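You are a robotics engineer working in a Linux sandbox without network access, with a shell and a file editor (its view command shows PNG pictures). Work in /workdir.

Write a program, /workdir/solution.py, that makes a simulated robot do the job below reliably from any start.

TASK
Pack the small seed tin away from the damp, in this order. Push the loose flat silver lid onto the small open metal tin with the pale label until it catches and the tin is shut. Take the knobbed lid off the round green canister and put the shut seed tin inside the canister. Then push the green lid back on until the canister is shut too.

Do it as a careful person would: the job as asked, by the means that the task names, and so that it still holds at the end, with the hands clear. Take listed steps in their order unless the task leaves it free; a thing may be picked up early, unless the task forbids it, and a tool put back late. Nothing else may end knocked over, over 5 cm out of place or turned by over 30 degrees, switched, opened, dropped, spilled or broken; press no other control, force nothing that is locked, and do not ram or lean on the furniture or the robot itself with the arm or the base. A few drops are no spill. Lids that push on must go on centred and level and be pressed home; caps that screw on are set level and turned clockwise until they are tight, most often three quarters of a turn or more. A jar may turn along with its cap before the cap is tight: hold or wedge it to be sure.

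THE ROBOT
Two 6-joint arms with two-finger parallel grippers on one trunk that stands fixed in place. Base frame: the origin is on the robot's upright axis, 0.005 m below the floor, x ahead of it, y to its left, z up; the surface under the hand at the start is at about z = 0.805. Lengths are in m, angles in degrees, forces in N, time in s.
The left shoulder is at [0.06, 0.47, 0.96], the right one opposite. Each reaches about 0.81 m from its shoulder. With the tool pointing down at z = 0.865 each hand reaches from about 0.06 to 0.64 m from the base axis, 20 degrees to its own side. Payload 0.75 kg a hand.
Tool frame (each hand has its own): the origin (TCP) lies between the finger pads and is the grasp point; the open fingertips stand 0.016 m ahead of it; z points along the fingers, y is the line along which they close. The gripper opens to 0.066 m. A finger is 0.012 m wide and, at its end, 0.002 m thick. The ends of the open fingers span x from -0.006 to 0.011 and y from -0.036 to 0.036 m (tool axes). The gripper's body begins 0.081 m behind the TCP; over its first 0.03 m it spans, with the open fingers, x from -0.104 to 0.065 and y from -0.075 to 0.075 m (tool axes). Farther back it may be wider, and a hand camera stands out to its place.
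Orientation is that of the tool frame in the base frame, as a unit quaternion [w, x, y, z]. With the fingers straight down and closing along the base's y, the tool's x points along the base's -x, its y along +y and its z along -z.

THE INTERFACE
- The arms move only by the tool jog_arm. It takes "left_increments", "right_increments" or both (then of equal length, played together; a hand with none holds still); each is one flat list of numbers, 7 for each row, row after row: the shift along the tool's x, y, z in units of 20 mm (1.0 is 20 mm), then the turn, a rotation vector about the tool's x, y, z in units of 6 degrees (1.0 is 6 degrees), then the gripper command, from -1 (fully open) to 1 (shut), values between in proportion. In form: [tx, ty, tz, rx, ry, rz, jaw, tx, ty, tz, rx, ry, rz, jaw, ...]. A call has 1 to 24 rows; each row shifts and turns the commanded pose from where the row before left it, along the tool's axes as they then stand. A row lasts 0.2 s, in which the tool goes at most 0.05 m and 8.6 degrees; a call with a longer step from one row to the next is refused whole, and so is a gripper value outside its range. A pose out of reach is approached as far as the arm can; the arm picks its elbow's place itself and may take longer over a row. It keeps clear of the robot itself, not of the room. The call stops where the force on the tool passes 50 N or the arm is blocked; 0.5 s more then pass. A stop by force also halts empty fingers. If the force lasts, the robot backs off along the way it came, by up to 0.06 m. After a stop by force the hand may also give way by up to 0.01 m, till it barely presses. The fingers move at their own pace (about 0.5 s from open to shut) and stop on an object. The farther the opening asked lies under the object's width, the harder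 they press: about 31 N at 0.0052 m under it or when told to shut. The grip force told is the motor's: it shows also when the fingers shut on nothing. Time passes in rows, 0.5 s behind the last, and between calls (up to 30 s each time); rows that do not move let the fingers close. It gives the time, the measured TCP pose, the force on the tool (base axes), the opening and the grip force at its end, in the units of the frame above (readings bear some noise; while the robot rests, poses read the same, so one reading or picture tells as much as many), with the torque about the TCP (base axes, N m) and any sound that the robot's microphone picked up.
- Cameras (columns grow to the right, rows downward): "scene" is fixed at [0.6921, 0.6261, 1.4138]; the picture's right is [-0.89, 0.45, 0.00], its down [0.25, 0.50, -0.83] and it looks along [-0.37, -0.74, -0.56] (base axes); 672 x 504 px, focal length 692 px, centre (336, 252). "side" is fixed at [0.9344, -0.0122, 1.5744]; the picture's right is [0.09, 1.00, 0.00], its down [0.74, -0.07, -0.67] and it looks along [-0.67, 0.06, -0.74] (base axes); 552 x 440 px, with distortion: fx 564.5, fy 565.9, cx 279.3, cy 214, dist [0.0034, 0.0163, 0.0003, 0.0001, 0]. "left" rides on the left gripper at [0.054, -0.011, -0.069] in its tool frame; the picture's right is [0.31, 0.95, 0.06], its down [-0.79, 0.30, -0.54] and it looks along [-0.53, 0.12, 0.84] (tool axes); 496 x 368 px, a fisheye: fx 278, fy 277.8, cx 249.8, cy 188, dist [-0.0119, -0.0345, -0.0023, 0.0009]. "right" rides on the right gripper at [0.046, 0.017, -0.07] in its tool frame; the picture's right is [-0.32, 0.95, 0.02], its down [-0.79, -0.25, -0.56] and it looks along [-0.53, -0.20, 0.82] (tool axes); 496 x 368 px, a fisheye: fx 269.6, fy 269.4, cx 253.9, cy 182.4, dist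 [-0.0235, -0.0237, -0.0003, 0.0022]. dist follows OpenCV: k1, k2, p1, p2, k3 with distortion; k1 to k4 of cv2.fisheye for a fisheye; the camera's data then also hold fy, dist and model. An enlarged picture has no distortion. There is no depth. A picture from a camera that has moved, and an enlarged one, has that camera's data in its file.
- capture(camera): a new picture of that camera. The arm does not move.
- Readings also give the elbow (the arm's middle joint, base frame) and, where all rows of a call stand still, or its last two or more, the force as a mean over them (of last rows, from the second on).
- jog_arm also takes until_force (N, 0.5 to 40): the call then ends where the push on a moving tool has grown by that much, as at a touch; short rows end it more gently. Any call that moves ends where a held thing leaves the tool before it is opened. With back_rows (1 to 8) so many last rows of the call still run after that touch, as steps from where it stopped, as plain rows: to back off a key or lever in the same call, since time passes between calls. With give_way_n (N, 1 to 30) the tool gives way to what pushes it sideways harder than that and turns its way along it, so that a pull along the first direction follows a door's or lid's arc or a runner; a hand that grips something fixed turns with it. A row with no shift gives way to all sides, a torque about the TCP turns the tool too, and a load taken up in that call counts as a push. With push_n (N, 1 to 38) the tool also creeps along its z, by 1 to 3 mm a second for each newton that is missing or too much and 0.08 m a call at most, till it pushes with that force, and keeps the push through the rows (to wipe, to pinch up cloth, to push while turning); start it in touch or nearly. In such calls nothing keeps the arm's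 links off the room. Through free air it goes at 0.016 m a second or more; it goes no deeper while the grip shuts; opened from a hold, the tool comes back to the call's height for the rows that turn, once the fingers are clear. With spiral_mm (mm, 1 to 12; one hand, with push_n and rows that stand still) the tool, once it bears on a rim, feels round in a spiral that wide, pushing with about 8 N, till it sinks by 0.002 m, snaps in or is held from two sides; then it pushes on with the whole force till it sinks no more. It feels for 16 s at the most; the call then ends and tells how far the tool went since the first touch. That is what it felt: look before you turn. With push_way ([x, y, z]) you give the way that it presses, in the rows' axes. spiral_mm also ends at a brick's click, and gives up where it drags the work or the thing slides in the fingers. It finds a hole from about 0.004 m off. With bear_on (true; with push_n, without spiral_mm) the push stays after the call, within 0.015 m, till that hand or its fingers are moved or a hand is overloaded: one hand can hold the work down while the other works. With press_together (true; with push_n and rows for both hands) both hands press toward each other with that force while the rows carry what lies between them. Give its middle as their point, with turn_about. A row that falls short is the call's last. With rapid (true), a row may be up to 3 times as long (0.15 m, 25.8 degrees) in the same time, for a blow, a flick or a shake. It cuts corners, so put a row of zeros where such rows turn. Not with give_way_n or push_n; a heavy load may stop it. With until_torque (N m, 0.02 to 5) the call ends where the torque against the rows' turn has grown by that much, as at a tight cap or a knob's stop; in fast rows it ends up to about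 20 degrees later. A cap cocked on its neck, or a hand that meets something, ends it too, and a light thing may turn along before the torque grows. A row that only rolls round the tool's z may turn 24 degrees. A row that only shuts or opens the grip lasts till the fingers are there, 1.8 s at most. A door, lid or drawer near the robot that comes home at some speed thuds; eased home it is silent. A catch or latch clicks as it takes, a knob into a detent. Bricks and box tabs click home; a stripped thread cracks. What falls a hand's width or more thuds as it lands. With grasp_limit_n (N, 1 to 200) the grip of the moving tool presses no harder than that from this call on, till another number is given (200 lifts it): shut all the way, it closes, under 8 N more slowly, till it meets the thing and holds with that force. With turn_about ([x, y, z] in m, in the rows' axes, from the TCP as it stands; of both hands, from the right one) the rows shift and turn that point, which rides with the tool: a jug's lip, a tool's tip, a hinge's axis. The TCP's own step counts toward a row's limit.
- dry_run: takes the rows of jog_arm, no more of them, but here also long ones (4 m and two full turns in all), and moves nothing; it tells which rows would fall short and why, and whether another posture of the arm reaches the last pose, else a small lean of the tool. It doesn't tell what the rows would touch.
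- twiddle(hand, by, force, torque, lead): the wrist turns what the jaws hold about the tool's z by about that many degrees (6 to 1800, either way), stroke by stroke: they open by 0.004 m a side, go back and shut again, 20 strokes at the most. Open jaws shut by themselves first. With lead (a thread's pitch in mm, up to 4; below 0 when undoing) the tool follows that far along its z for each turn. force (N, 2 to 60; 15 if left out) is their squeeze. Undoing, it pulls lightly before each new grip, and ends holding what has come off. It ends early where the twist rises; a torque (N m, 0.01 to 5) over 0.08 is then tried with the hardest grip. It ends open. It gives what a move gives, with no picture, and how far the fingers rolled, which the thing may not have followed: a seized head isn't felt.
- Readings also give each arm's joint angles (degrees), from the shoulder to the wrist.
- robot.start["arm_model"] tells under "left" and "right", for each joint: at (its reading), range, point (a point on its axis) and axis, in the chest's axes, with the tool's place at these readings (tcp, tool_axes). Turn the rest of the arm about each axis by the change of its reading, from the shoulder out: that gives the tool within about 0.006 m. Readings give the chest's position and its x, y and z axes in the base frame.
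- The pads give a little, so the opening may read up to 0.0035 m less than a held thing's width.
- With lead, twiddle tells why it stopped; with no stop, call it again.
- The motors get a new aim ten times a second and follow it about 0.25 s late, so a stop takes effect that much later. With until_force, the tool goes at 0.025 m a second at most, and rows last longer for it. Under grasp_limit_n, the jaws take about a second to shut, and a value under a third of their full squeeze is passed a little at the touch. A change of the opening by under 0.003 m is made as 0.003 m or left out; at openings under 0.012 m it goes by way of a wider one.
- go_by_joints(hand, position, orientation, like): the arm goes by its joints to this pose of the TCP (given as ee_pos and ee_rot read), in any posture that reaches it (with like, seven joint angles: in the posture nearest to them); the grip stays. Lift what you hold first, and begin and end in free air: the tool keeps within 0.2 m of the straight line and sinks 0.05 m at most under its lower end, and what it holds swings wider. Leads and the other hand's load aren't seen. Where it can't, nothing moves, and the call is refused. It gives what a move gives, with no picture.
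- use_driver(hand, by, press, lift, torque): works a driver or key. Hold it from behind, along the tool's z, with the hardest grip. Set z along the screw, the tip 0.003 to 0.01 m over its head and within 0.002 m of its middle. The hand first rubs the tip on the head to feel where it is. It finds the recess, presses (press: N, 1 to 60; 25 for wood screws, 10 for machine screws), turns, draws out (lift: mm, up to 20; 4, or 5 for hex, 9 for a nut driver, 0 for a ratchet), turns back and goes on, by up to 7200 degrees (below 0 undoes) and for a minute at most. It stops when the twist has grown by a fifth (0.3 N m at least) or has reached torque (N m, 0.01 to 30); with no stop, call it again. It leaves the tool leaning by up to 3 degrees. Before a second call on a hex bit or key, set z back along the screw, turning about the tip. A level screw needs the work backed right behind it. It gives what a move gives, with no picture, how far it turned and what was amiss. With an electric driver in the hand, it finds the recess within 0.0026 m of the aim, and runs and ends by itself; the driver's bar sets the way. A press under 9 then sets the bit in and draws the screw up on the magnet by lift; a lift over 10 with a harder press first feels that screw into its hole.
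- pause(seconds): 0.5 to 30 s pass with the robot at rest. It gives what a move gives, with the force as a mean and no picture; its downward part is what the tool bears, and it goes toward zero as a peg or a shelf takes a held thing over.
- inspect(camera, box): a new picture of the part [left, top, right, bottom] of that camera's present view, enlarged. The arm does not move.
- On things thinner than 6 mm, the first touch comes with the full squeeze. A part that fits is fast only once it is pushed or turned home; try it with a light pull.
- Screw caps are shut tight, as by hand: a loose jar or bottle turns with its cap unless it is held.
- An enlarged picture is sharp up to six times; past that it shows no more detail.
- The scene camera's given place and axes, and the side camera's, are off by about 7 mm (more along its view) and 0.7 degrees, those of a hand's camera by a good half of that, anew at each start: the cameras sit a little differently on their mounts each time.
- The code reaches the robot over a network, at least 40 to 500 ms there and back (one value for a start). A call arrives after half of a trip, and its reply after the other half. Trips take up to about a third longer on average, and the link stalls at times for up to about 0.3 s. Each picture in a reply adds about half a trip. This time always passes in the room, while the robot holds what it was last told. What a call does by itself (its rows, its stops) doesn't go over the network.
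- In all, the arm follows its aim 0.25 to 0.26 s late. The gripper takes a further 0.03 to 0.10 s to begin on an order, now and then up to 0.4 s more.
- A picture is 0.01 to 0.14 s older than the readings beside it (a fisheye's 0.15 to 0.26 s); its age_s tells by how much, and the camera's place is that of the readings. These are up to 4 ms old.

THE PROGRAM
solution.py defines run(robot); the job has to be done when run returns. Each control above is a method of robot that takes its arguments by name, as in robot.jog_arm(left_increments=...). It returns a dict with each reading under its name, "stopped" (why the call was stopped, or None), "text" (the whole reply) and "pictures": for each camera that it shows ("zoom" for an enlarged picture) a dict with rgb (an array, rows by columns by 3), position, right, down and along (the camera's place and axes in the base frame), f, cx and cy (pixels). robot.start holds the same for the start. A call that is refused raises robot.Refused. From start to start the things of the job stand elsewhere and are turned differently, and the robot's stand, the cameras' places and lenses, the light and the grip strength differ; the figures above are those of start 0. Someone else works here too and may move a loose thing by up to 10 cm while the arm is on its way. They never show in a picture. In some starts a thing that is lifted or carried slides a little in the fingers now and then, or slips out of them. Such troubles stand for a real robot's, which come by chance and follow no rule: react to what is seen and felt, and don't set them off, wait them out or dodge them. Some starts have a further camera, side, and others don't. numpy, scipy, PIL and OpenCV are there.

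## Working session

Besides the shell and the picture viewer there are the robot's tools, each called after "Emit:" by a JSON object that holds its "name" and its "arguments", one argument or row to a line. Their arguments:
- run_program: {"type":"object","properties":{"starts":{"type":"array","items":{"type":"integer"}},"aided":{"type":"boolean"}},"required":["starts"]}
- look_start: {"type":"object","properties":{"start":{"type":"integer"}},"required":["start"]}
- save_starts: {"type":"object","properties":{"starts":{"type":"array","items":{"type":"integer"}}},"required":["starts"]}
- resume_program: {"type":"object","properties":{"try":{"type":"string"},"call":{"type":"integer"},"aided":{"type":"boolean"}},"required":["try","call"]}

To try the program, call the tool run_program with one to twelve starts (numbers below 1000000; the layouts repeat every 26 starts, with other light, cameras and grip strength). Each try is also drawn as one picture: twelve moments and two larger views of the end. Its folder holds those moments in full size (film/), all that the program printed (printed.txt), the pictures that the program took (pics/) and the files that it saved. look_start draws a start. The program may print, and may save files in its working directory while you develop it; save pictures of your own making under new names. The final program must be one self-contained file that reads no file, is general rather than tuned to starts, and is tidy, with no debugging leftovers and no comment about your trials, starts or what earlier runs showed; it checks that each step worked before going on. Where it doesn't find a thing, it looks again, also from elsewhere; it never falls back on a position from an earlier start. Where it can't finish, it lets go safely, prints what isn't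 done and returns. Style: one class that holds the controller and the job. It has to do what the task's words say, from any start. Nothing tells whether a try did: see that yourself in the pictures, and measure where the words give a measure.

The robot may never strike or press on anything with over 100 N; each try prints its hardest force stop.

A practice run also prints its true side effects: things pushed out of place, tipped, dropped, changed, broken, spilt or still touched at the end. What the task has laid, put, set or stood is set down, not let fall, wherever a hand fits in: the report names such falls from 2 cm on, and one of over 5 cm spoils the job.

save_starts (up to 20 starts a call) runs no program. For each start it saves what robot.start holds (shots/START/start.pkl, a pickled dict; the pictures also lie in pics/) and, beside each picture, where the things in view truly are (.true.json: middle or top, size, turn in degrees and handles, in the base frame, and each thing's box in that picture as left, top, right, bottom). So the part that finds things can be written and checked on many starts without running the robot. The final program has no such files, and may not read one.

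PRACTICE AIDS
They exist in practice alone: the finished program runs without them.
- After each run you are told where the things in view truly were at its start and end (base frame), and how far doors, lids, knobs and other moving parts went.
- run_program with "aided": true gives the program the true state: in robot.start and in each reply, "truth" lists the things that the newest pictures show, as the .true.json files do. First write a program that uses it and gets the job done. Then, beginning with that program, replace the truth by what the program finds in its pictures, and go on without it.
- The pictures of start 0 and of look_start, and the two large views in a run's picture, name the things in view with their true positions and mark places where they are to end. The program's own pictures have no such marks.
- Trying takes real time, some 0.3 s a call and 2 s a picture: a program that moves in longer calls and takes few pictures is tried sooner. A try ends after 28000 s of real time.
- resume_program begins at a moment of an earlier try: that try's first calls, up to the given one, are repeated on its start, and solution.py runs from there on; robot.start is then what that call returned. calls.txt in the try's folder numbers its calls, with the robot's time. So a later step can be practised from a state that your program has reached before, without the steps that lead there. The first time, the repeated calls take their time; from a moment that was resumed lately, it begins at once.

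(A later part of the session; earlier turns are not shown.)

View /workdir/dev/v.png

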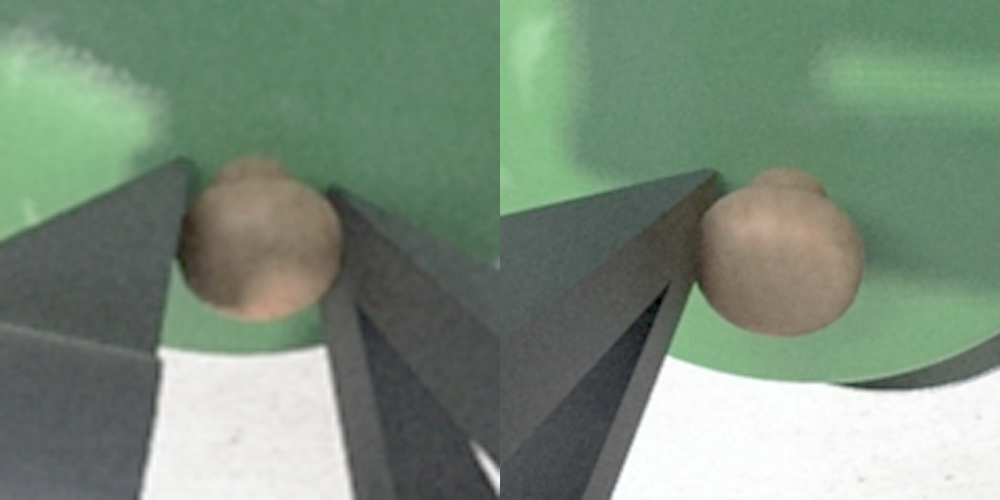

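```bash
cd /workdir && cmp dev/main.py solution.py; wc -l dev/main.py && sed -n 1,420p dev/main.py
```

```text
1115 dev/main.py
"""Shuts the seed tin, stands it in the green canister and shuts the canister.

Every thing of the job is round, so each is found by matching its rings and walls to the edges in a
picture: roughly in all cameras, then closely by the hand that is about to touch it. A lid goes on
tilted, hooks the wall with its low side and is levelled while it pushes, which centres it; it is
then pressed home with the fingertips until it snaps. A thing's place is the middle of its foot.
"""
from contextlib import suppress
from itertools import cycle
from types import SimpleNamespace as Record

import cv2
import numpy as np
from scipy.spatial.transform import Rotation

UP = np.array([0.0, 0.0, 1.0])


# ---------------------------------------------------------------- geometry

def length(vectors):
    return np.linalg.norm(vectors, axis=-1)


def unit(vectors):
    return vectors / length(vectors)[..., None]


def apart(a, b):
    """Level distance between places."""
    return length((a - b)[..., :2])


def turn(rotvec):
    return Rotation.from_rotvec(rotvec).as_matrix()


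def rotvec_of(axes):
    return Rotation.from_matrix(axes).as_rotvec()


def turn_between(a, b):
    axis = np.cross(a, b)
    return turn(axis * np.arctan2(length(axis), a @ b) / (length(axis) + 1e-12))


def grid(half_sizes, step):
    ranges = [np.arange(-round(half / step), round(half / step) + 1) * step for half in half_sizes]
    return np.stack(np.meshgrid(*ranges, indexing="ij"), -1).reshape(-1, 3)


def cylinder_points(radius, low, high):
    angles = np.linspace(0, 2 * np.pi, 24, endpoint=False)
    return np.array([[radius * np.cos(a), radius * np.sin(a), z] for z in (low, high) for a in angles])


# ---------------------------------------------------------------- the things

# How the colour changes from the inside of an edge to its outside.
CUES = {"any": (0, 0, 0), "dark": (1 / 3, 1 / 3, 1 / 3), "green": (0.6, -1, 0.4), "wood": (-1, 0.5, 0.5)}


def ring(radius, height, side="all", cue="any", bevel=0.0, weight=1.0):
    return Record(kind="ring", radius=radius, height=height, side=side, cue=CUES[cue], bevel=bevel, weight=weight)


def wall(radius, low, high, cue="any", weight=1.0):
    return Record(kind="wall", radius=radius, low=low, high=high, cue=CUES[cue], weight=weight)


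def tin_edges(top):
    return [wall(0.027, 0.004, top - 0.004, weight=0.6), ring(0.027, 0.0005, "near", weight=0.6)]


def rim_edges(radius, height):
    return [ring(radius - 0.0008, height, "near", "dark"), ring(radius - 0.0002, height, "far", "dark")]


def tin_lid_edges(foot):
    return [ring(0.0282, foot + 0.012, "far", bevel=0.001), ring(0.0287, foot + 0.0127, "near", weight=0.5),
            ring(0.0295, foot, "near", weight=0.7)]


def can_edges(top):
    return [wall(0.048, 0.005, top - 0.005, "green"), ring(0.046, 0.002, "near", "green", bevel=0.002)]


def can_lid_edges(foot, skirt_cue, skirt_weight):
    return [ring(0.0445, foot + 0.014, "far", "green", bevel=0.006), wall(0.0505, foot + 0.002, foot + 0.014, "green"),
            ring(0.0505, foot, "near", skirt_cue, weight=skirt_weight),
            ring(0.0055, foot + 0.039, cue="wood", bevel=0.0055)]


# grip is the height at which the pads take the thing, width what they then read; covers are discs
# (radius, height) that hide the edges below them; depth is how far a lid goes down over the rim.
OPEN_TIN = Record(radius=0.027, height=0.058, grip=0.046, width=0.053, covers=[],
                  edges=tin_edges(0.058) + rim_edges(0.027, 0.058))
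SHUT_TIN = Record(radius=0.0295, height=0.0615, grip=0.058, width=0.058, covers=[(0.0295, 0.0485)],
                  edges=tin_edges(0.0485) + tin_lid_edges(0.0485))
TIN_LID = Record(radius=0.0295, height=0.013, grip=0.01, width=0.058, depth=0.0085, covers=[],
                 edges=tin_lid_edges(0.0))
OPEN_CAN = Record(radius=0.048, height=0.09, floor=0.004, covers=[],
                  edges=can_edges(0.09) + rim_edges(0.048, 0.09))
SHUT_CAN = Record(radius=0.0505, height=0.12, grip=0.112, width=0.019, covers=[(0.0505, 0.076), (0.01, 0.113)],
                  edges=can_edges(0.076) + can_lid_edges(0.076, "any", 0.3))
CAN_LID = Record(radius=0.0505, height=0.044, grip=0.036, width=0.019, depth=0.013,
                 covers=[(0.0505, 0.0), (0.01, 0.037)], edges=can_lid_edges(0.0, "green", 1.0))
STOWED_TIN = Record(covers=[], edges=[ring(0.0282, OPEN_CAN.floor + 0.0605, bevel=0.001)])

# The part of the bench top that is searched, at about the height given for it.
BENCH_HEIGHT, BENCH_STEP, BENCH_SHAPE = 0.8, 0.004, (121, 221)
BENCH = np.array([0.52, 0.0, BENCH_HEIGHT]) + grid([0.24, 0.44, 0], BENCH_STEP)


def make_container(name, open_shape, shut_shape, lid_name, lid_shape, shut):
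    """A base with its lid. A loose thing stands on the bench by itself; misses are places where it was not."""
    lid = Record(name=lid_name, shape=lid_shape, place=None, misses=[])
    base = Record(name=name, open_shape=open_shape, shut_shape=shut_shape, place=None, misses=[], loose=True,
                  lid=lid, caught=shut, lid_guesses=None)
    lid.base = base.base = base
    note_lid(base, on=shut)
    return base


def note_lid(base, on):
    base.shape, base.lid.loose = base.shut_shape if on else base.open_shape, not on


def doubt_lid(base, likely_on):
    """A lid that has gone astray is sought on its base and on the bench by turns."""
    base.lid_guesses = cycle((likely_on, not likely_on))


def require(*things):
    for thing in things:
        if thing.place is None:
            raise RuntimeError(f"the {thing.name} shows in no camera")


# ---------------------------------------------------------------- pictures

def make_view(picture):
    u, _, vt = np.linalg.svd(np.array([picture["right"], picture["down"], picture["along"]], float).T)
    image = cv2.GaussianBlur(np.asarray(picture["rgb"], np.float32), (0, 0), 0.9)
    slope = np.sqrt(np.square(np.gradient(image, axis=(0, 1))).sum(0).mean(-1))
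    return Record(image=image, slope=slope, clear=np.pad(np.ones(np.array(image.shape[:2]) - 8, np.uint8), 4),
                  eye=np.array(picture["position"], float), axes=u @ vt,
                  focal=np.array([picture["f"], picture.get("fy", picture["f"])], float),
                  centre=np.array([picture["cx"], picture["cy"]], float) - 0.5,
                  dist=np.array(picture.get("dist", []), float), fisheye=picture.get("model") == "fisheye")


def project(view, points):
    local, k = (points - view.eye) @ view.axes, view.dist
    if view.fisheye:
        off_axis = length(local[..., :2]) + 1e-12
        angle = np.arctan2(off_axis, local[..., 2])
        scale = np.polyval([k[3], k[2], k[1], k[0], 1], np.minimum(angle * angle, 1.7))
        plane = local[..., :2] * (angle * scale / off_axis)[..., None]
    else:
        plane = local[..., :2] / np.maximum(local[..., 2:], 1e-3)
        if len(k):
            plane = plane * np.polyval([k[4], k[1], k[0], 1], np.minimum((plane * plane).sum(-1, keepdims=True), 1))
    return plane * view.focal + view.centre


def sample(image, pixels):
    flat = np.clip(pixels, -9, 9999).astype(np.float32).reshape(-1, pixels.shape[-2], 2)
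    parts = [cv2.remap(image, flat[i:i + 30000], None, cv2.INTER_LINEAR) for i in range(0, len(flat), 30000)]
    return np.concatenate(parts).reshape(pixels.shape[:-1] + image.shape[2:])


def hide(view, points):
    """Leaves the hull of these points out of all matching in the view."""
    hull = cv2.convexHull(np.clip(project(view, points), -9999, 9999).round().astype(np.int32))
    cv2.fillPoly(view.clear, [hull], 0)
    cv2.polylines(view.clear, [hull], True, 0, 9)


def hide_thing(view, shape, place, up=UP):
    points = [cylinder_points(edge.radius + edge.bevel + 0.001, edge.height, edge.height + edge.bevel)
              for edge in shape.edges if edge.kind == "ring"]
    hide(view, place + np.concatenate(points) @ turn_between(UP, up).T)


def outline(shape, eye, spacing):
    """Points, tangents, colour cues and weights (0 if hidden) of a shape's edges, seen from eye in its frame."""
    far, high = length(eye[..., None, :2]) + 1e-9, eye[..., 2:]
    bearing = np.arctan2(eye[..., 1:2], eye[..., :1])
    points, tangents, cues, weights = [], [], [], []
    for edge in shape.edges:
        if edge.kind == "ring":
            count = max(12, int(2 * np.pi * (edge.radius + edge.bevel) / spacing))
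            around = np.linspace(0, 2 * np.pi, count, endpoint=False)
            out, above = far * np.cos(around) - edge.radius, high - edge.height
            slope = np.arctan2(above, out) - np.arccos(np.minimum(edge.bevel / np.hypot(out, above), 1))
            radius, height = edge.radius + edge.bevel * np.cos(slope), edge.height + edge.bevel * np.sin(slope)
            angle = bearing + around
            tangent = np.stack([-np.sin(angle), np.cos(angle), 0 * angle], -1)
            visible = {"all": out < np.inf, "near": out > edge.bevel, "far": out <= edge.bevel}[edge.side]
        else:
            count = max(2, int((edge.high - edge.low) / spacing))
            sign = np.repeat([1.0, -1.0], count)
            angle = bearing + sign * np.arccos(np.minimum(edge.radius / far, 1))
            radius, height = edge.radius, np.tile(np.linspace(edge.low, edge.high, count), 2) + 0 * angle
            tangent = np.stack([0 * angle, 0 * angle, sign + 0 * angle], -1)
            visible = far + 0 * angle > 1.1 * edge.radius
        point = np.stack([radius * np.cos(angle), radius * np.sin(angle), height], -1)
        for cover_radius, cover_height in shape.covers:
            share = (cover_height - height) / (high - height)
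            cut = point[..., :2] + share[..., None] * (eye[..., None, :2] - point[..., :2])
            visible = visible & ((cover_height - height < 0.003) | (length(cut) > cover_radius))
        points.append(point)
        tangents.append(tangent)
        weights.append(edge.weight * visible)
        cues += [edge.cue] * angle.shape[-1]
    return np.concatenate(points, -2), np.concatenate(tangents, -2), np.float32(cues), np.concatenate(weights, -1)


def trace(view, points, tangents):
    """Pixels of edge points, and the outward normals of the edges there."""
    pixels = project(view, points)
    along = project(view, points + 1e-4 * tangents) - pixels + 1e-12
    return pixels, unit(np.stack([-along[..., 1], along[..., 0]], -1))


def strength(step, cues):
    """Size of colour steps, as far as they go the way of their cues."""
    size = np.sqrt((step * step).mean(-1))
    return np.where(cues.any(-1), np.minimum(size, 3 * np.maximum((step * cues).sum(-1), 0)), size)


def find_edges(view, pixels, normals, cues, reach):
    """Offset and strength of the likeliest edge within reach along each normal."""
    steps = np.arange(-reach - 2, reach + 2.01, 0.5)
    line = pixels[:, None] + normals[:, None] * steps[:, None]
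    side = 1.5 * normals[:, None, ::-1] * [1, -1]
    profile = sum(sample(view.image, line + sign * side) for sign in (-1, 0, 1)) / 3
    power = strength(profile[:, 2:] - profile[:, :-2], cues[:, None])
    before, here, after, steps = power[:, :-2], power[:, 1:-1], power[:, 2:], steps[2:-2]
    peaks = (here >= before) & (here > after) & (here > 1.5) & (sample(view.clear, line[:, 2:-2]) > 0)
    best = (peaks * np.sqrt(here) * np.exp(-1.5 * (steps / reach) ** 2)).argmax(1)
    at = np.arange(len(pixels)), best
    bend = np.minimum(before[at] - 2 * here[at] + after[at], -1e-6)
    return (steps[best] + 0.25 * (before[at] - after[at]) / bend) * peaks[at], here[at] * peaks[at]


def edge_motion(view, points, normals, moves):
    """How many pixels each edge point goes along its normal for a unit of each move."""
    pixels = project(view, points)
    return np.stack([((project(view, points + 1e-5 * move) - pixels) * normals).sum(1) / 1e-5 for move in moves], 1)


def score(view, shape, places, up, slack, least_share=0.7):
    """How well (0 to 1) the shape's edges show at each place; slack is how far off they may lie."""
    frame, scores = turn_between(UP, up), []
    gap = max(1.2, slack * view.focal[0] / length(places.mean(0) - view.eye))
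    image = cv2.GaussianBlur(view.image, (0, 0), gap / 2)
    sharpest = 4 * cv2.dilate(view.slope, np.ones((2 * int(gap) + 1,) * 2))  # caps the soft edges of shadows
    for batch in np.array_split(places, len(places) // 500 + 1):
        points, tangents, cues, weights = outline(shape, (view.eye - batch) @ frame, 0.002 + 2.4 * slack)
        pixels, normals = trace(view, points @ frame.T + batch[:, None], tangents @ frame.T)
        across = strength(sample(image, pixels + gap * normals) - sample(image, pixels - gap * normals), cues)
        side = gap * normals[..., ::-1] * [1, -1]
        along = strength(sample(image, pixels + side) - sample(image, pixels - side), 0 * cues)
        match = np.clip(across - 2 * along, 0, sample(sharpest, pixels)) / (across + 10)
        seen = sample(view.clear, pixels) * weights
        scores.append((match * seen).sum(-1) / np.maximum(seen.sum(-1), least_share * weights.sum(-1)))
    return np.concatenate(scores)


def best_places(places, scores, spacing, count):
    """The best places that lie this far from each other, with their scores."""
    found = []
    for _ in range(count):
        found.append((places[scores.argmax()], scores.max()))
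        scores = scores - (length(places - found[-1][0]) < spacing)
    return found


def search(view, shape, guess, up, half_sizes, least_share=0.7):
    """The few best places for the shape in a box about the guess, with their scores."""
    places = guess + grid(half_sizes, 0.003)
    likeliest = best_places(places, score(view, shape, places, up, 0.002, least_share), 0.0035, 50)
    near = grid(np.minimum(half_sizes, 0.0018), 0.0009)
    places = np.concatenate([place + near[length(near) < 0.0021] for place, _ in likeliest])
    return best_places(places, score(view, shape, places, up, 0.0007, least_share), 0.005, 5)


def candidates(view, shape):
    """The few places on the bench where the shape may stand, with their scores."""
    places = BENCH[sample(view.clear, project(view, BENCH + shape.height / 2 * UP)) > 0]
    if not len(places):
        return []
    found = []
    for best, _ in best_places(places, score(view, shape, places, UP, 0.0025), 0.03, 4):
        ray = unit(best - view.eye)
        near = np.concatenate([best + depth * ray + grid([0.003, 0.003, 0], 0.001)
                               for depth in np.linspace(-0.03, 0.03, 9)])
        found.append((best, score(view, shape, near, UP, 0.001).max()))
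    return found


def fit(view, shape, place, up):
    """Refines a thing's place and axis on the view's edges; also gives the share of its edges that were found."""
    prior_up = up
    stiffness = 1 / np.array([0.02] * 3 + [np.radians(1.5 if shape is TIN_LID else 3.0)] * 2) ** 2
    for reach in 0.002 * np.repeat([1, 0.7, 0.5, 0.35, 0.25], [4, 2, 2, 2, 2]):
        frame = turn_between(UP, up)
        points, tangents, cues, weights = outline(shape, (view.eye - place) @ frame, 0.0015)
        points, tangents = points @ frame.T, tangents @ frame.T
        pixels, normals = trace(view, points + place, tangents)
        weights = weights * sample(view.clear, pixels)
        span = max(2.0, reach * view.focal[0] / length(points.mean(0) + place - view.eye))
        offsets, power = find_edges(view, pixels, normals, cues, span)
        moves = [*np.eye(3), np.cross(frame[:, 0], points), np.cross(frame[:, 1], points)]
        rows = edge_motion(view, points + place, normals, moves)
        pull = stiffness * np.r_[0, 0, 0, (np.cross(up, prior_up) @ frame)[:2]]
        misfit = offsets * 2.5 / span
        for _ in range(4):
            trust = weights * power / (power + 4) / (1 + misfit ** 2) ** 2
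            change = np.linalg.solve((rows.T * trust) @ rows + np.diag(stiffness), rows.T @ (trust * offsets) + pull)
            misfit = (offsets - rows @ change) * 2.5 / span
        place, up = place + change[:3], turn(frame[:, :2] @ change[3:]) @ up
    return dict(place=place, up=up, support=weights[(np.abs(misfit) < 1) & (power > 0)].sum() / (weights.sum() + 1e-9))


def measure(view, shape, guesses, half_sizes):
    """The best of the fits that begin near these guesses (place, axis)."""
    fits = [Record(match=match, **fit(view, shape, place, up))
            for guess, up in guesses for place, match in search(view, shape, guess, up, half_sizes)]
    best = max(fits, key=lambda found: found.support + 0.5 * found.match)
    best.match = max(best.match, score(view, shape, best.place[None], best.up, 0.0007)[0])
    return best


def bare_bench(view, middle):
    """Which points of BENCH show in the view with the colour that the bench has round this middle."""
    pixels = project(view, BENCH)
    colours, seen = sample(view.image, pixels) + 5, sample(view.clear, pixels) > 0
    near = seen & (apart(BENCH, middle) < 0.13)
    if near.sum() < 500:
        return np.zeros(len(BENCH), bool)
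    ratio = np.log(colours / np.percentile(colours[near], 60, axis=0))
    return seen & (np.abs(ratio.mean(1)) < 0.22) & (np.ptp(ratio, axis=1) < 0.1)


# ---------------------------------------------------------------- the hand (tool frame)

FULL_OPENING = 0.066
PAD = np.array([0.003, 0.0, 0.009])
TIP = np.array([0.003, 0.0, 0.0158])
TIP_HALF_WIDTH = 0.005
# Straight edges and hull of the open finger on the +y side.
FINGER_EDGES = 0.001 * np.array([[[6.6, 33.24, 15.8], [-0.1, 33.24, 15.8]],
                                 [[-2.25, 33.42, 13.95], [-7.09, 34.75, 0.4]],
                                 [[-7.64, 34.9, -1.14], [-12.59, 36.25, -15.0]],
                                 [[11.38, 42.29, 0.0], [8.48, 36.47, 13.9]],
                                 [[14.42, 48.76, -15.0], [11.38, 42.29, 0.0]]])
FINGER_HULL = 0.001 * np.array([[8.1, 33.24, 15.8], [-1.6, 33.24, 15.8], [-12.6, 36.3, -15], [-25, 39.6, -50],
                                [0, 50, -55], [22, 66, -50], [14.4, 48.8, -15], [11.4, 42.3, 0], [8.1, 35.7, 15.8]])
# Balls (x, y, z, radius) that enclose the open fingers, the gripper's body and the camera.
HAND_BALLS = 0.001 * np.array([[x, side * y, z, radius] for side in (1, -1) for x, y, z, radius in (
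    (3, 35, 9, 7), (2, 38, -4, 10), (1, 42, -20, 14), (0, 48, -45, 22), (0, 55, -75, 25), (54, 10, -82, 20))])


def fit_mount(view):
    """The shift of a hand camera (view in the tool frame) that makes the open fingers match, and how well."""
    points = np.linspace(FINGER_EDGES[:, 0], FINGER_EDGES[:, 1], 10).reshape(-1, 3)
    tangents = np.tile(unit(FINGER_EDGES[:, 1] - FINGER_EDGES[:, 0]), (10, 1))
    points, tangents = np.vstack([points, points * [1, -1, 1]]), np.vstack([tangents, tangents * [-1, 1, -1]])
    shifts = (grid([0.011, 0.011, 0.009], 0.001) * [1, 1, 2]) @ view.axes.T
    pixels, normals = trace(view, points - shifts[:, None], tangents)
    grey = np.minimum(view.image.mean(2), 140)
    contrast = sum(sample(grey, pixels + gap * normals) - sample(grey, pixels - gap * normals) for gap in (3, 8))
    shift = shifts[contrast.mean(1).argmax()]
    for reach in (8, 5, 3, 3):
        pixels, normals = trace(view, points - shift, tangents)
        offsets, power = find_edges(view, pixels, normals, np.tile(CUES["dark"], (len(points), 1)), reach)
        rows = edge_motion(view, points - shift, normals, -np.eye(3))
        trust = (power > 8) / (1 + (2 * offsets / reach) ** 2)
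        shift = shift + np.linalg.lstsq(rows * trust[:, None], offsets * trust, rcond=None)[0]
    return shift, np.mean((power > 8) & (np.abs(offsets) < 1))


def tool_axes(heading, lean):
    """Fingers down, then leaning toward the heading; they close along a level line."""
    return turn(heading * UP) @ turn([0, np.pi - lean, 0])


def outward(axes):
    """The heading of such axes as a level unit vector."""
    return unit(np.cross(axes[:, 1], UP))


def make_load(thing, axes):
    """The place and axis in the tool frame of an upright thing that is gripped with these tool axes."""
    return Record(thing=thing, place=PAD - thing.shape.grip * axes[2], up=axes[2])


def load_pose(load, place, axes, tilt=0.0):
    """The tool's pose, near these axes, that has the load's foot at the place, level or dipping toward the arm."""
    axes = turn(-tilt * axes[:, 1]) @ turn_between(axes @ load.up, UP) @ axes
    return place - axes @ load.place, axes


# ---------------------------------------------------------------- the arm

JOINTS = [0, 1, 3, 4, 5, 6]
WRIST_TO_TCP, WRIST_REACH = 0.2, 0.585
STIFFNESS = np.array([43, 265, 227, 10.4, 37, 10.4])  # N m for each radian that a joint trails its aim
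PITCH_JOINTS = np.array([False, True, True, False, True, False])


def read_pose(reading, name):
    w, x, y, z = reading[name + "_ee_rot"]
    return np.array(reading[name + "_ee_pos"], float), Rotation.from_quat([x, y, z, w]).as_matrix()


def make_arm(start, name):
```

```bash
cd /workdir && sed -n 420,800p dev/main.py
```

```text
def make_arm(start, name):
    model, chest = start["arm_model"][name], start["chest position"][2] * UP
    points = np.array(model["point"])[JOINTS] + chest
    return Record(name=name, side=np.sign(points[1, 1]), shoulder=points[1], points=points,
                  joint_axes=unit(np.array(model["axis"])[JOINTS]), at=np.radians(model["at"])[JOINTS],
                  tcp=np.array(model["tcp"]) + chest, tool=turn(rotvec_of(np.array(model["tool_axes"]).T)),
                  aim=read_pose(start, name), opening=FULL_OPENING, shoulder_trim=np.zeros(2), skew=np.eye(3),
                  camera=None, load=None)


def friction_leads(arm, angles):
    """How far each joint's aim has to run ahead of it for its angle to fall, and to rise."""
    reach, lean = np.sin(angles[1]), np.sin(angles[PITCH_JOINTS].sum())
    leads = np.radians([[-0.13, -1.95 - 1.65 * reach, -0.95, -0.13, -0.2 - 0.46 * lean, -0.12],
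                        [0.13, -0.14 - 0.24 * reach, 0.03, 0.13, 0.23 - 0.2 * lean, 0.18]])
    leads[:, 1] += arm.shoulder_trim
    return leads


def forward(arm, angles):
    """Position, axes and Jacobian of the tool at these joint angles."""
    rotation, shift, axes, points = np.eye(3), np.zeros(3), [], []
    for axis, point, step in zip(arm.joint_axes, arm.points, turn(arm.joint_axes * (angles - arm.at)[:, None])):
        axes.append(rotation @ axis)
        points.append(rotation @ point + shift)
        shift, rotation = shift + rotation @ (point - step @ point), rotation @ step
    position = rotation @ arm.tcp + shift
    return position, rotation @ arm.tool, np.hstack([np.cross(axes, position - points), axes]).T


def inverse(arm, position, axes, angles):
    for _ in range(15):
        here, here_axes, jacobian = forward(arm, angles)
        error = np.r_[position - here, rotvec_of(axes @ here_axes.T)]
        if np.abs(error).max() < 1e-6:
            break
        step = np.linalg.solve(jacobian.T @ jacobian + 1e-6 * np.eye(6), jacobian.T @ error)
        angles = angles + np.clip(step, -0.3, 0.3)
    return angles


def stretch(arm, position, axes):
    """From the shoulder to the wrist."""
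    return position - WRIST_TO_TCP * axes[:, 2] - arm.shoulder


def within_reach(arm, position, axes):
    """The position, drawn level toward the shoulder as far as the arm needs."""
    x, y, z = stretch(arm, position, axes)
    room = np.sqrt(max((WRIST_REACH + 0.012) ** 2 - z * z, 0))
    return position - max(1 - room / np.hypot(x, y), 0) * np.array([x, y, 0])


def bearing_from(arm, place):
    return np.arctan2(*(place - arm.shoulder)[1::-1])


def rows_between(start, end, opening):
    """Rows of jog_arm from one commanded pose to the next."""
    shift, rotvec = end[0] - start[0], rotvec_of(start[1].T @ end[1])
    count = int(max(length(shift) / 0.048, np.degrees(length(rotvec)) / 8.4)) + 1
    return [[*(shift @ start[1] @ turn(rotvec * i / count) / count / 0.02), *(np.degrees(rotvec) / count / 6),
             1 - 2 * opening / FULL_OPENING] for i in range(count)]


def eased(start, end, step):
    """Poses along a straight way that begins and ends gently."""
    shift, rotvec = end[0] - start[0], rotvec_of(start[1].T @ end[1])
    count = int(1.5 * max(length(shift) / step, np.degrees(length(rotvec)) / 5)) + 2
    shares = np.linspace(0, 1, count + 1)[1:]
    return [(start[0] + shift * share, start[1] @ turn(rotvec * share)) for share in shares ** 2 * (3 - 2 * shares)]


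# ---------------------------------------------------------------- the job

# Where the left hand waits, then other places that it looks from; mirrored for the right hand.
LOOKOUTS = np.array([[0.26, 0.25, 1.08], [0.34, 0.1, 1.06], [0.36, 0.3, 1.08]])
CLEAR_HEIGHT = 0.16  # of the TCP over the bench: the fingertips pass over every thing of the job
EASY_RANGE = 0.655  # from the shoulder: a hand works on the tin without leaning much
MOST_SKEW = np.radians(13)  # between the hand and its reading
# The way of a lid onto a rim, in mm: outward from the middle, above the rim, dip of its near edge; then rows.
HOOK_PATH = [((-24, 15, 9), 0), ((-8, 5, 9), 10), ((4, 3, 8), 9), ((7, -0.5, 4.5), 6), ((10, -4, 1), 6),
             ((10, -7, 0), 2)]
HOOK_DIP, HOOK_PUSH = 0.009, 0.009
PRESS_FORCES = (6, 11, 16, 21, 26, 31, 36)
MOST_ATTEMPTS = 12


def persist(action, attempts):
    """Tries the action until it goes through, and tells whether it did."""
    for attempt in range(attempts):
        try:
            action(attempt)
            return True
        except RuntimeError as setback:
            print(f"Setback: {setback}.")
    return False


class SeedTinPacker:
    """Drives both arms through the job. A step that goes wrong raises RuntimeError and is begun again."""

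    def __init__(self, robot):
        self.robot = robot
        self.reading = robot.start
        self.arms = [make_arm(robot.start, name) for name in ("left", "right")]
        self.fixed_cameras = [name for name in ("scene", "side") if name in robot.start["pictures"]]
        self.tin = make_container("seed tin", OPEN_TIN, SHUT_TIN, "silver lid", TIN_LID, shut=False)
        self.can = make_container("canister", OPEN_CAN, SHUT_CAN, "green lid", CAN_LID, shut=True)
        self.things = [self.can, self.can.lid, self.tin, self.tin.lid]
        self.listening_to = None  # the base whose lid a snap or a pop would come from
        self.bare = np.zeros(len(BENCH), bool)
        self.bench_front = None  # nothing is set down nearer to the robot than this

    # ------------------------------------------------------------ readings

    def call(self, control, **arguments):
        try:
            reply = getattr(self.robot, control)(**arguments)
        except self.robot.Refused as refusal:
            raise RuntimeError(f"{control} was refused: {refusal}") from refusal
        if "left_ee_pos" in reply:
            self.reading = reply
        heard = str(reply.get("heard", ""))
        if self.listening_to and ("snap" in heard or "pop" in heard):
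            self.listening_to.caught = heard.rfind("snap") > heard.rfind("pop")
        return reply

    def pose(self, arm):
        """The tool's pose, with its axes corrected by what its camera has shown."""
        position, axes = read_pose(self.reading, arm.name)
        return position, axes @ arm.skew

    def angles(self, arm):
        rough = np.radians(self.reading[arm.name + "_joint angles"])[JOINTS]
        return inverse(arm, *read_pose(self.reading, arm.name), rough)

    def lead(self, arm):
        """How far each joint's aim lies ahead of it."""
        angles = self.angles(arm)
        return inverse(arm, *arm.aim, angles) - angles

    def holds(self, arm, shape):
        return abs(self.reading[arm.name + "_grip_width"] - shape.width) < 0.0045

    # ------------------------------------------------------------ moving

    def anchor(self, arm):
        """Parks the arm and sends it to where it is, so that the aim which its rows shift is known exactly."""
        self.park(arm)
        aim, reading = read_pose(self.reading, arm.name), self.reading
        self.call("go_by_joints", hand=arm.name, position=reading[arm.name + "_ee_pos"],
                  orientation=reading[arm.name + "_ee_rot"], like=reading[arm.name + "_joint angles"])
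        arm.aim = aim

    def drive(self, arm, aims, rests=1):
        """Sends the arm through these aims for its joints, and checks that it went and kept its load."""
        steps, last = [], arm.aim
        for pose in [forward(arm, angles)[:2] for angles in aims] + [None] * rests:
            pose = pose or last
            steps += [(row, pose) for row in rows_between(last, pose, arm.opening)]
            last = pose
        for first in range(0, len(steps), 24):
            rows, poses = zip(*steps[first:first + 24])
            stopped = self.call("jog_arm", **{arm.name + "_increments": np.ravel(rows).tolist()})["stopped"]
            arm.aim = read_pose(self.reading, arm.name) if stopped else poses[-1]
            if arm.load and not self.holds(arm, arm.load.thing.shape):
                thing, arm.load = arm.load.thing, None
                if thing.shape is not thing.base.open_shape:
                    doubt_lid(thing.base, apart(self.pose(arm)[0], thing.base.place) < thing.shape.radius / 2)
                raise RuntimeError(f"the {thing.name} is no longer between the fingers")
            if stopped:
                raise RuntimeError(f"the {arm.name} arm was stopped: {stopped}")

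    def follow(self, arm, poses):
        """Goes through the poses, one a row, each joint's aim leading by what its friction takes."""
        angles, lead, aims, shoulder_run = self.angles(arm), self.lead(arm), [], 0
        for position, axes in poses:
            axes = axes @ arm.skew.T
            change = inverse(arm, within_reach(arm, position, axes), axes, angles) - angles
            lead = np.clip(np.clip(lead, *friction_leads(arm, angles)) + 12 * change, *friction_leads(arm, angles))
            angles, shoulder_run = angles + change, shoulder_run * (shoulder_run * change[1] > 0) + change[1]
            aims.append(angles + lead)
        self.drive(arm, aims)
        if abs(shoulder_run) > 0.04:
            short = (self.pose(arm)[0][2] - position[2]) / apart(position, arm.shoulder)
            arm.shoulder_trim[int(shoulder_run > 0)] += 0.25 * np.clip(short, -0.005, 0.005)

    def glide(self, arm, *corners, step=0.025):
        corners = [self.pose(arm), *corners]
        self.follow(arm, [pose for start, end in zip(corners, corners[1:]) for pose in eased(start, end, step)])

    def rise(self, arm, height):
        position, axes = self.pose(arm)
        self.glide(arm, (position + height * UP, axes), step=0.008)

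    def travel(self, arm, position, axes, level=0.0):
        """Up, across at this level or higher, and down to the pose."""
        if apart(within_reach(arm, position, axes @ arm.skew.T), position) > 0.025:
            raise RuntimeError(f"the {arm.name} arm does not reach that far")
        here, here_axes = self.pose(arm)
        level = max(level, here[2], position[2])
        self.glide(arm, (np.r_[here[:2], level], here_axes), (np.r_[position[:2], level], axes), (position, axes))

    def nudge(self, arm, position, axes):
        """One small corrected step toward a pose close by; against something, the push adds up."""
        angles, lead, (here, here_axes) = self.angles(arm), self.lead(arm), self.pose(arm)
        jacobian = forward(arm, angles)[2]
        weighted = jacobian.T / np.array([0.0004, 0.0004, 0.0007, 0.015, 0.015, 0.03]) ** 2
        error = np.r_[position - here, rotvec_of(axes @ here_axes.T)]
        change = np.linalg.solve(weighted @ jacobian + 400 * np.eye(6), weighted @ error)
        if -0.009 < change[1] < 0:  # the shoulder sticks too much to be turned back by so little
            change = np.linalg.solve(weighted @ jacobian + np.diag([400, 1e8, 400, 400, 400, 400]), weighted @ error)
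        falling, rising = friction_leads(arm, angles)
        lead = np.where(PITCH_JOINTS & (change > 0.001), np.maximum(lead, 0.92 * rising + 0.08 * falling), lead)
        lead = np.where(PITCH_JOINTS & (change < -0.001), np.minimum(lead, 0.92 * falling + 0.08 * rising), lead)
        self.drive(arm, [angles + lead + 0.85 * change])

    def lower(self, arm, position, axes, beyond=0.0):
        """Steps down to the position, or this far beyond, until something bears; gives the height left over it."""
        lowest, stalls = position[2] - beyond, 0
        for _ in range(30):
            if apart(self.pose(arm)[0], position) > 0.025:
                raise RuntimeError(f"the {arm.name} hand is off its way down")
            height = self.pose(arm)[0][2]
            if height < lowest + 0.0008 or stalls == 2:
                break
            self.nudge(arm, np.r_[position[:2], max(height - 0.003, lowest - 0.0005)], axes)
            pushing = self.lead(arm)[1] > friction_leads(arm, self.angles(arm))[1, 1] + 0.005
            stalls = stalls + 1 if pushing and height - self.pose(arm)[0][2] < 0.0007 else 0
        return self.pose(arm)[0][2] - position[2]

    def press(self, arm, tip, until):
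        """Pushes down harder and harder with a point that touches, at this offset from the TCP; then eases off."""
        angles = self.angles(arm)
        give = forward(arm, angles)[2].T @ np.r_[-UP, np.cross(tip, -UP)] / STIFFNESS
        falling, rising = friction_leads(arm, angles)
        lead = np.where(PITCH_JOINTS & (give > 0), rising, (rising + falling) / 2)
        with suppress(RuntimeError):  # the robot's own force limit just ends the push
            for force in PRESS_FORCES:
                if not until():
                    self.drive(arm, [angles + lead + force * give], rests=2)
        self.drive(arm, [angles + lead])

    def set_fingers(self, arm, opening):
        """Stops pushing, then moves the fingers."""
        if opening != arm.opening:
            self.follow(arm, [self.pose(arm)])
            arm.opening, arm.load = opening, None
            self.drive(arm, [], rests=3)

    def let_go(self, arm):
        """Opens only a little until the fingers are clear, as they would drag a lid that they rest on."""
        self.set_fingers(arm, min(arm.load.thing.shape.width + 0.009, FULL_OPENING))
        self.rise(arm, 0.03)
        self.set_fingers(arm, FULL_OPENING)

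    def let_go_in_canister(self, arm):
        """The fingers bear on the rim, and have to come off it before they can open."""
        for _ in range(4):
            position, axes = self.pose(arm)
            for _ in range(6):
                if self.pose(arm)[0][2] < position[2] + 0.0025:
                    self.nudge(arm, position + 0.004 * UP, axes)
            self.set_fingers(arm, SHUT_TIN.width + 0.004)
            if self.reading[arm.name + "_grip_width"] > SHUT_TIN.width + 0.0023:
                break
            self.set_fingers(arm, 0.0)
        self.set_fingers(arm, SHUT_TIN.width + 0.004)
        self.rise(arm, 0.06)
        self.set_fingers(arm, FULL_OPENING)

    def park(self, arm, lookout=0):
        position = LOOKOUTS[lookout] * [1, arm.side, 1]
        if length(self.pose(arm)[0] - position) > 0.02:
            self.travel(arm, position, tool_axes(-0.35 * arm.side, 0))

    # ------------------------------------------------------------ planning

    def nearer_arm(self, thing):
        return min(self.arms, key=lambda arm: apart(arm.shoulder, thing.place))

    def others(self, *left_out):
        return [thing for thing in self.things
                if thing.loose and thing.place is not None and all(thing is not other for other in left_out)]

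    def choose_axes(self, arm, stations, left_out):
        """Tool axes of one lean for stations (lowest TCP, rise over it), within reach and clear of the things."""
        def cost(axes, position, rise):
            total = 3000 * max(length(stretch(arm, position + rise * UP, axes @ arm.skew.T)) - WRIST_REACH, 0)
            balls = position + HAND_BALLS[:, :3] @ axes.T
            for thing in self.others(*left_out):
                gaps = np.maximum(apart(balls, thing.place) - thing.shape.radius,
                                  balls[:, 2] - thing.place[2] - thing.shape.height + 0.012) - HAND_BALLS[:, 3]
                total += 1500 * max(0.025 - gaps.min(), 0)
            return total

        plans = []
        for lean in range(0, 61, 3):
            total, chosen = lean, []
            for position, rise in stations:
                options = []
                for swing in range(-90, 91, 15):
                    axes = tool_axes(bearing_from(arm, position) + np.radians(swing), np.radians(lean))
                    options.append((cost(axes, position, rise) + abs(swing) / 6, axes))
                least, axes = min(options, key=lambda option: option[0])
                total += least
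                chosen.append(axes)
            plans.append((total, chosen))
        return min(plans, key=lambda plan: plan[0])[1]

    def free_spot(self, thing, arms):
        """A bare place on the bench near the thing, clear of the others and handy for these arms."""
        size = 2 * round((thing.shape.radius + 0.04) / BENCH_STEP) + 1
        bare = cv2.blur(np.float32(self.bare).reshape(BENCH_SHAPE), (size, size), borderType=cv2.BORDER_CONSTANT)
        cost = 6 * (1 - bare.ravel()) + apart(BENCH, thing.place) / 0.15
        cost += np.maximum(self.bench_front - BENCH[:, 0], 0) / 0.012
        for arm in arms:
            cost += np.maximum(np.abs(apart(BENCH, arm.shoulder) - 0.48) - 0.09, 0) ** 2 / 0.05 ** 2
        for other in self.others(thing):
            cost += np.maximum(other.shape.radius + thing.shape.radius + 0.06 - apart(BENCH, other.place), 0) / 0.005
        return np.r_[BENCH[cost.argmin(), :2], thing.place[2]]

    # ------------------------------------------------------------ seeing

    def hand_view(self, arm, picture):
        """The view of a hand camera's picture with the fingers hidden, and the tool's pose when it was taken."""
        view = make_view(picture)
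        axes = view.axes @ arm.camera.axes.T
        position = view.eye - axes @ arm.camera.given_eye
        axes = axes @ arm.skew
        view.eye, view.axes = position + axes @ arm.camera.eye, axes @ arm.camera.axes
        finger = FINGER_HULL - [0, (FULL_OPENING - self.reading[arm.name + "_grip_width"]) / 2, 0]
        for side in (1, -1):
            hide(view, position + finger * [1, side, 1] @ axes.T)
        return view, position, axes

    def look_round(self, arm):
        """A whole picture of the open hand's camera; its fingers show how the camera sits on its bracket."""
        picture = self.call("capture", camera=arm.name)["pictures"][arm.name]
        if not arm.camera or arm.camera.match < 0.85:
            position, axes = read_pose(self.reading, arm.name)
            camera = make_view(picture)
            camera.eye, camera.axes = (camera.eye - position) @ axes, axes.T @ camera.axes
            shift, camera.match = fit_mount(camera)
            camera.given_eye, camera.eye = camera.eye, camera.eye + shift
            if not arm.camera or camera.match > arm.camera.match:
                arm.camera = camera
        return self.hand_view(arm, picture)[0]

    def look_closely(self, arm, shape, place, margin):
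        """Like hand_view, of an enlarged picture of a thing and this much round it."""
        position, axes = self.pose(arm)
        points = place + cylinder_points(shape.radius + margin, -0.005, shape.height + 0.005)
        pixels = np.clip(project(arm.camera, (points - position) @ axes), 0, arm.camera.clear.shape[::-1])
        box = [int(value) for value in (*pixels.min(0), *pixels.max(0))]
        return self.hand_view(arm, self.call("inspect", camera=arm.name, box=box)["pictures"]["zoom"])

    def survey(self, lookout):
        """Finds about where every loose thing stands, by the votes of all cameras."""
        views = []
        for arm in self.arms:
            self.anchor(arm)
        for arm in self.arms:
            self.park(arm, lookout)
            views.append((self.look_round(arm), 0.5))
            self.park(arm)
        views += [(make_view(self.call("capture", camera=name)["pictures"][name]), 1.0) for name in self.fixed_cameras]
        for thing in filter(lambda thing: thing.loose, self.things):
            votes = [Record(view=view, place=place, trust=trust, weight=trust * (match - 0.25))
                     for view, trust in views for place, match in candidates(view, thing.shape) if match > 0.25]
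            best, thing.place = 0, None
            for vote in votes:
                agreeing = [other for other in votes if apart(other.place, vote.place) < 0.03 / other.trust]
                total = vote.weight + sum(other.weight for other in agreeing)
                total *= np.prod([miss.support for miss in thing.misses if apart(miss.place, vote.place) < 0.03])
                if total > best:
                    best, thing.place, backers = total, vote.place, agreeing
            for vote in backers if best else []:
                hide_thing(vote.view, thing.shape, vote.place)
        places = np.array([thing.place for thing in self.others()])
```

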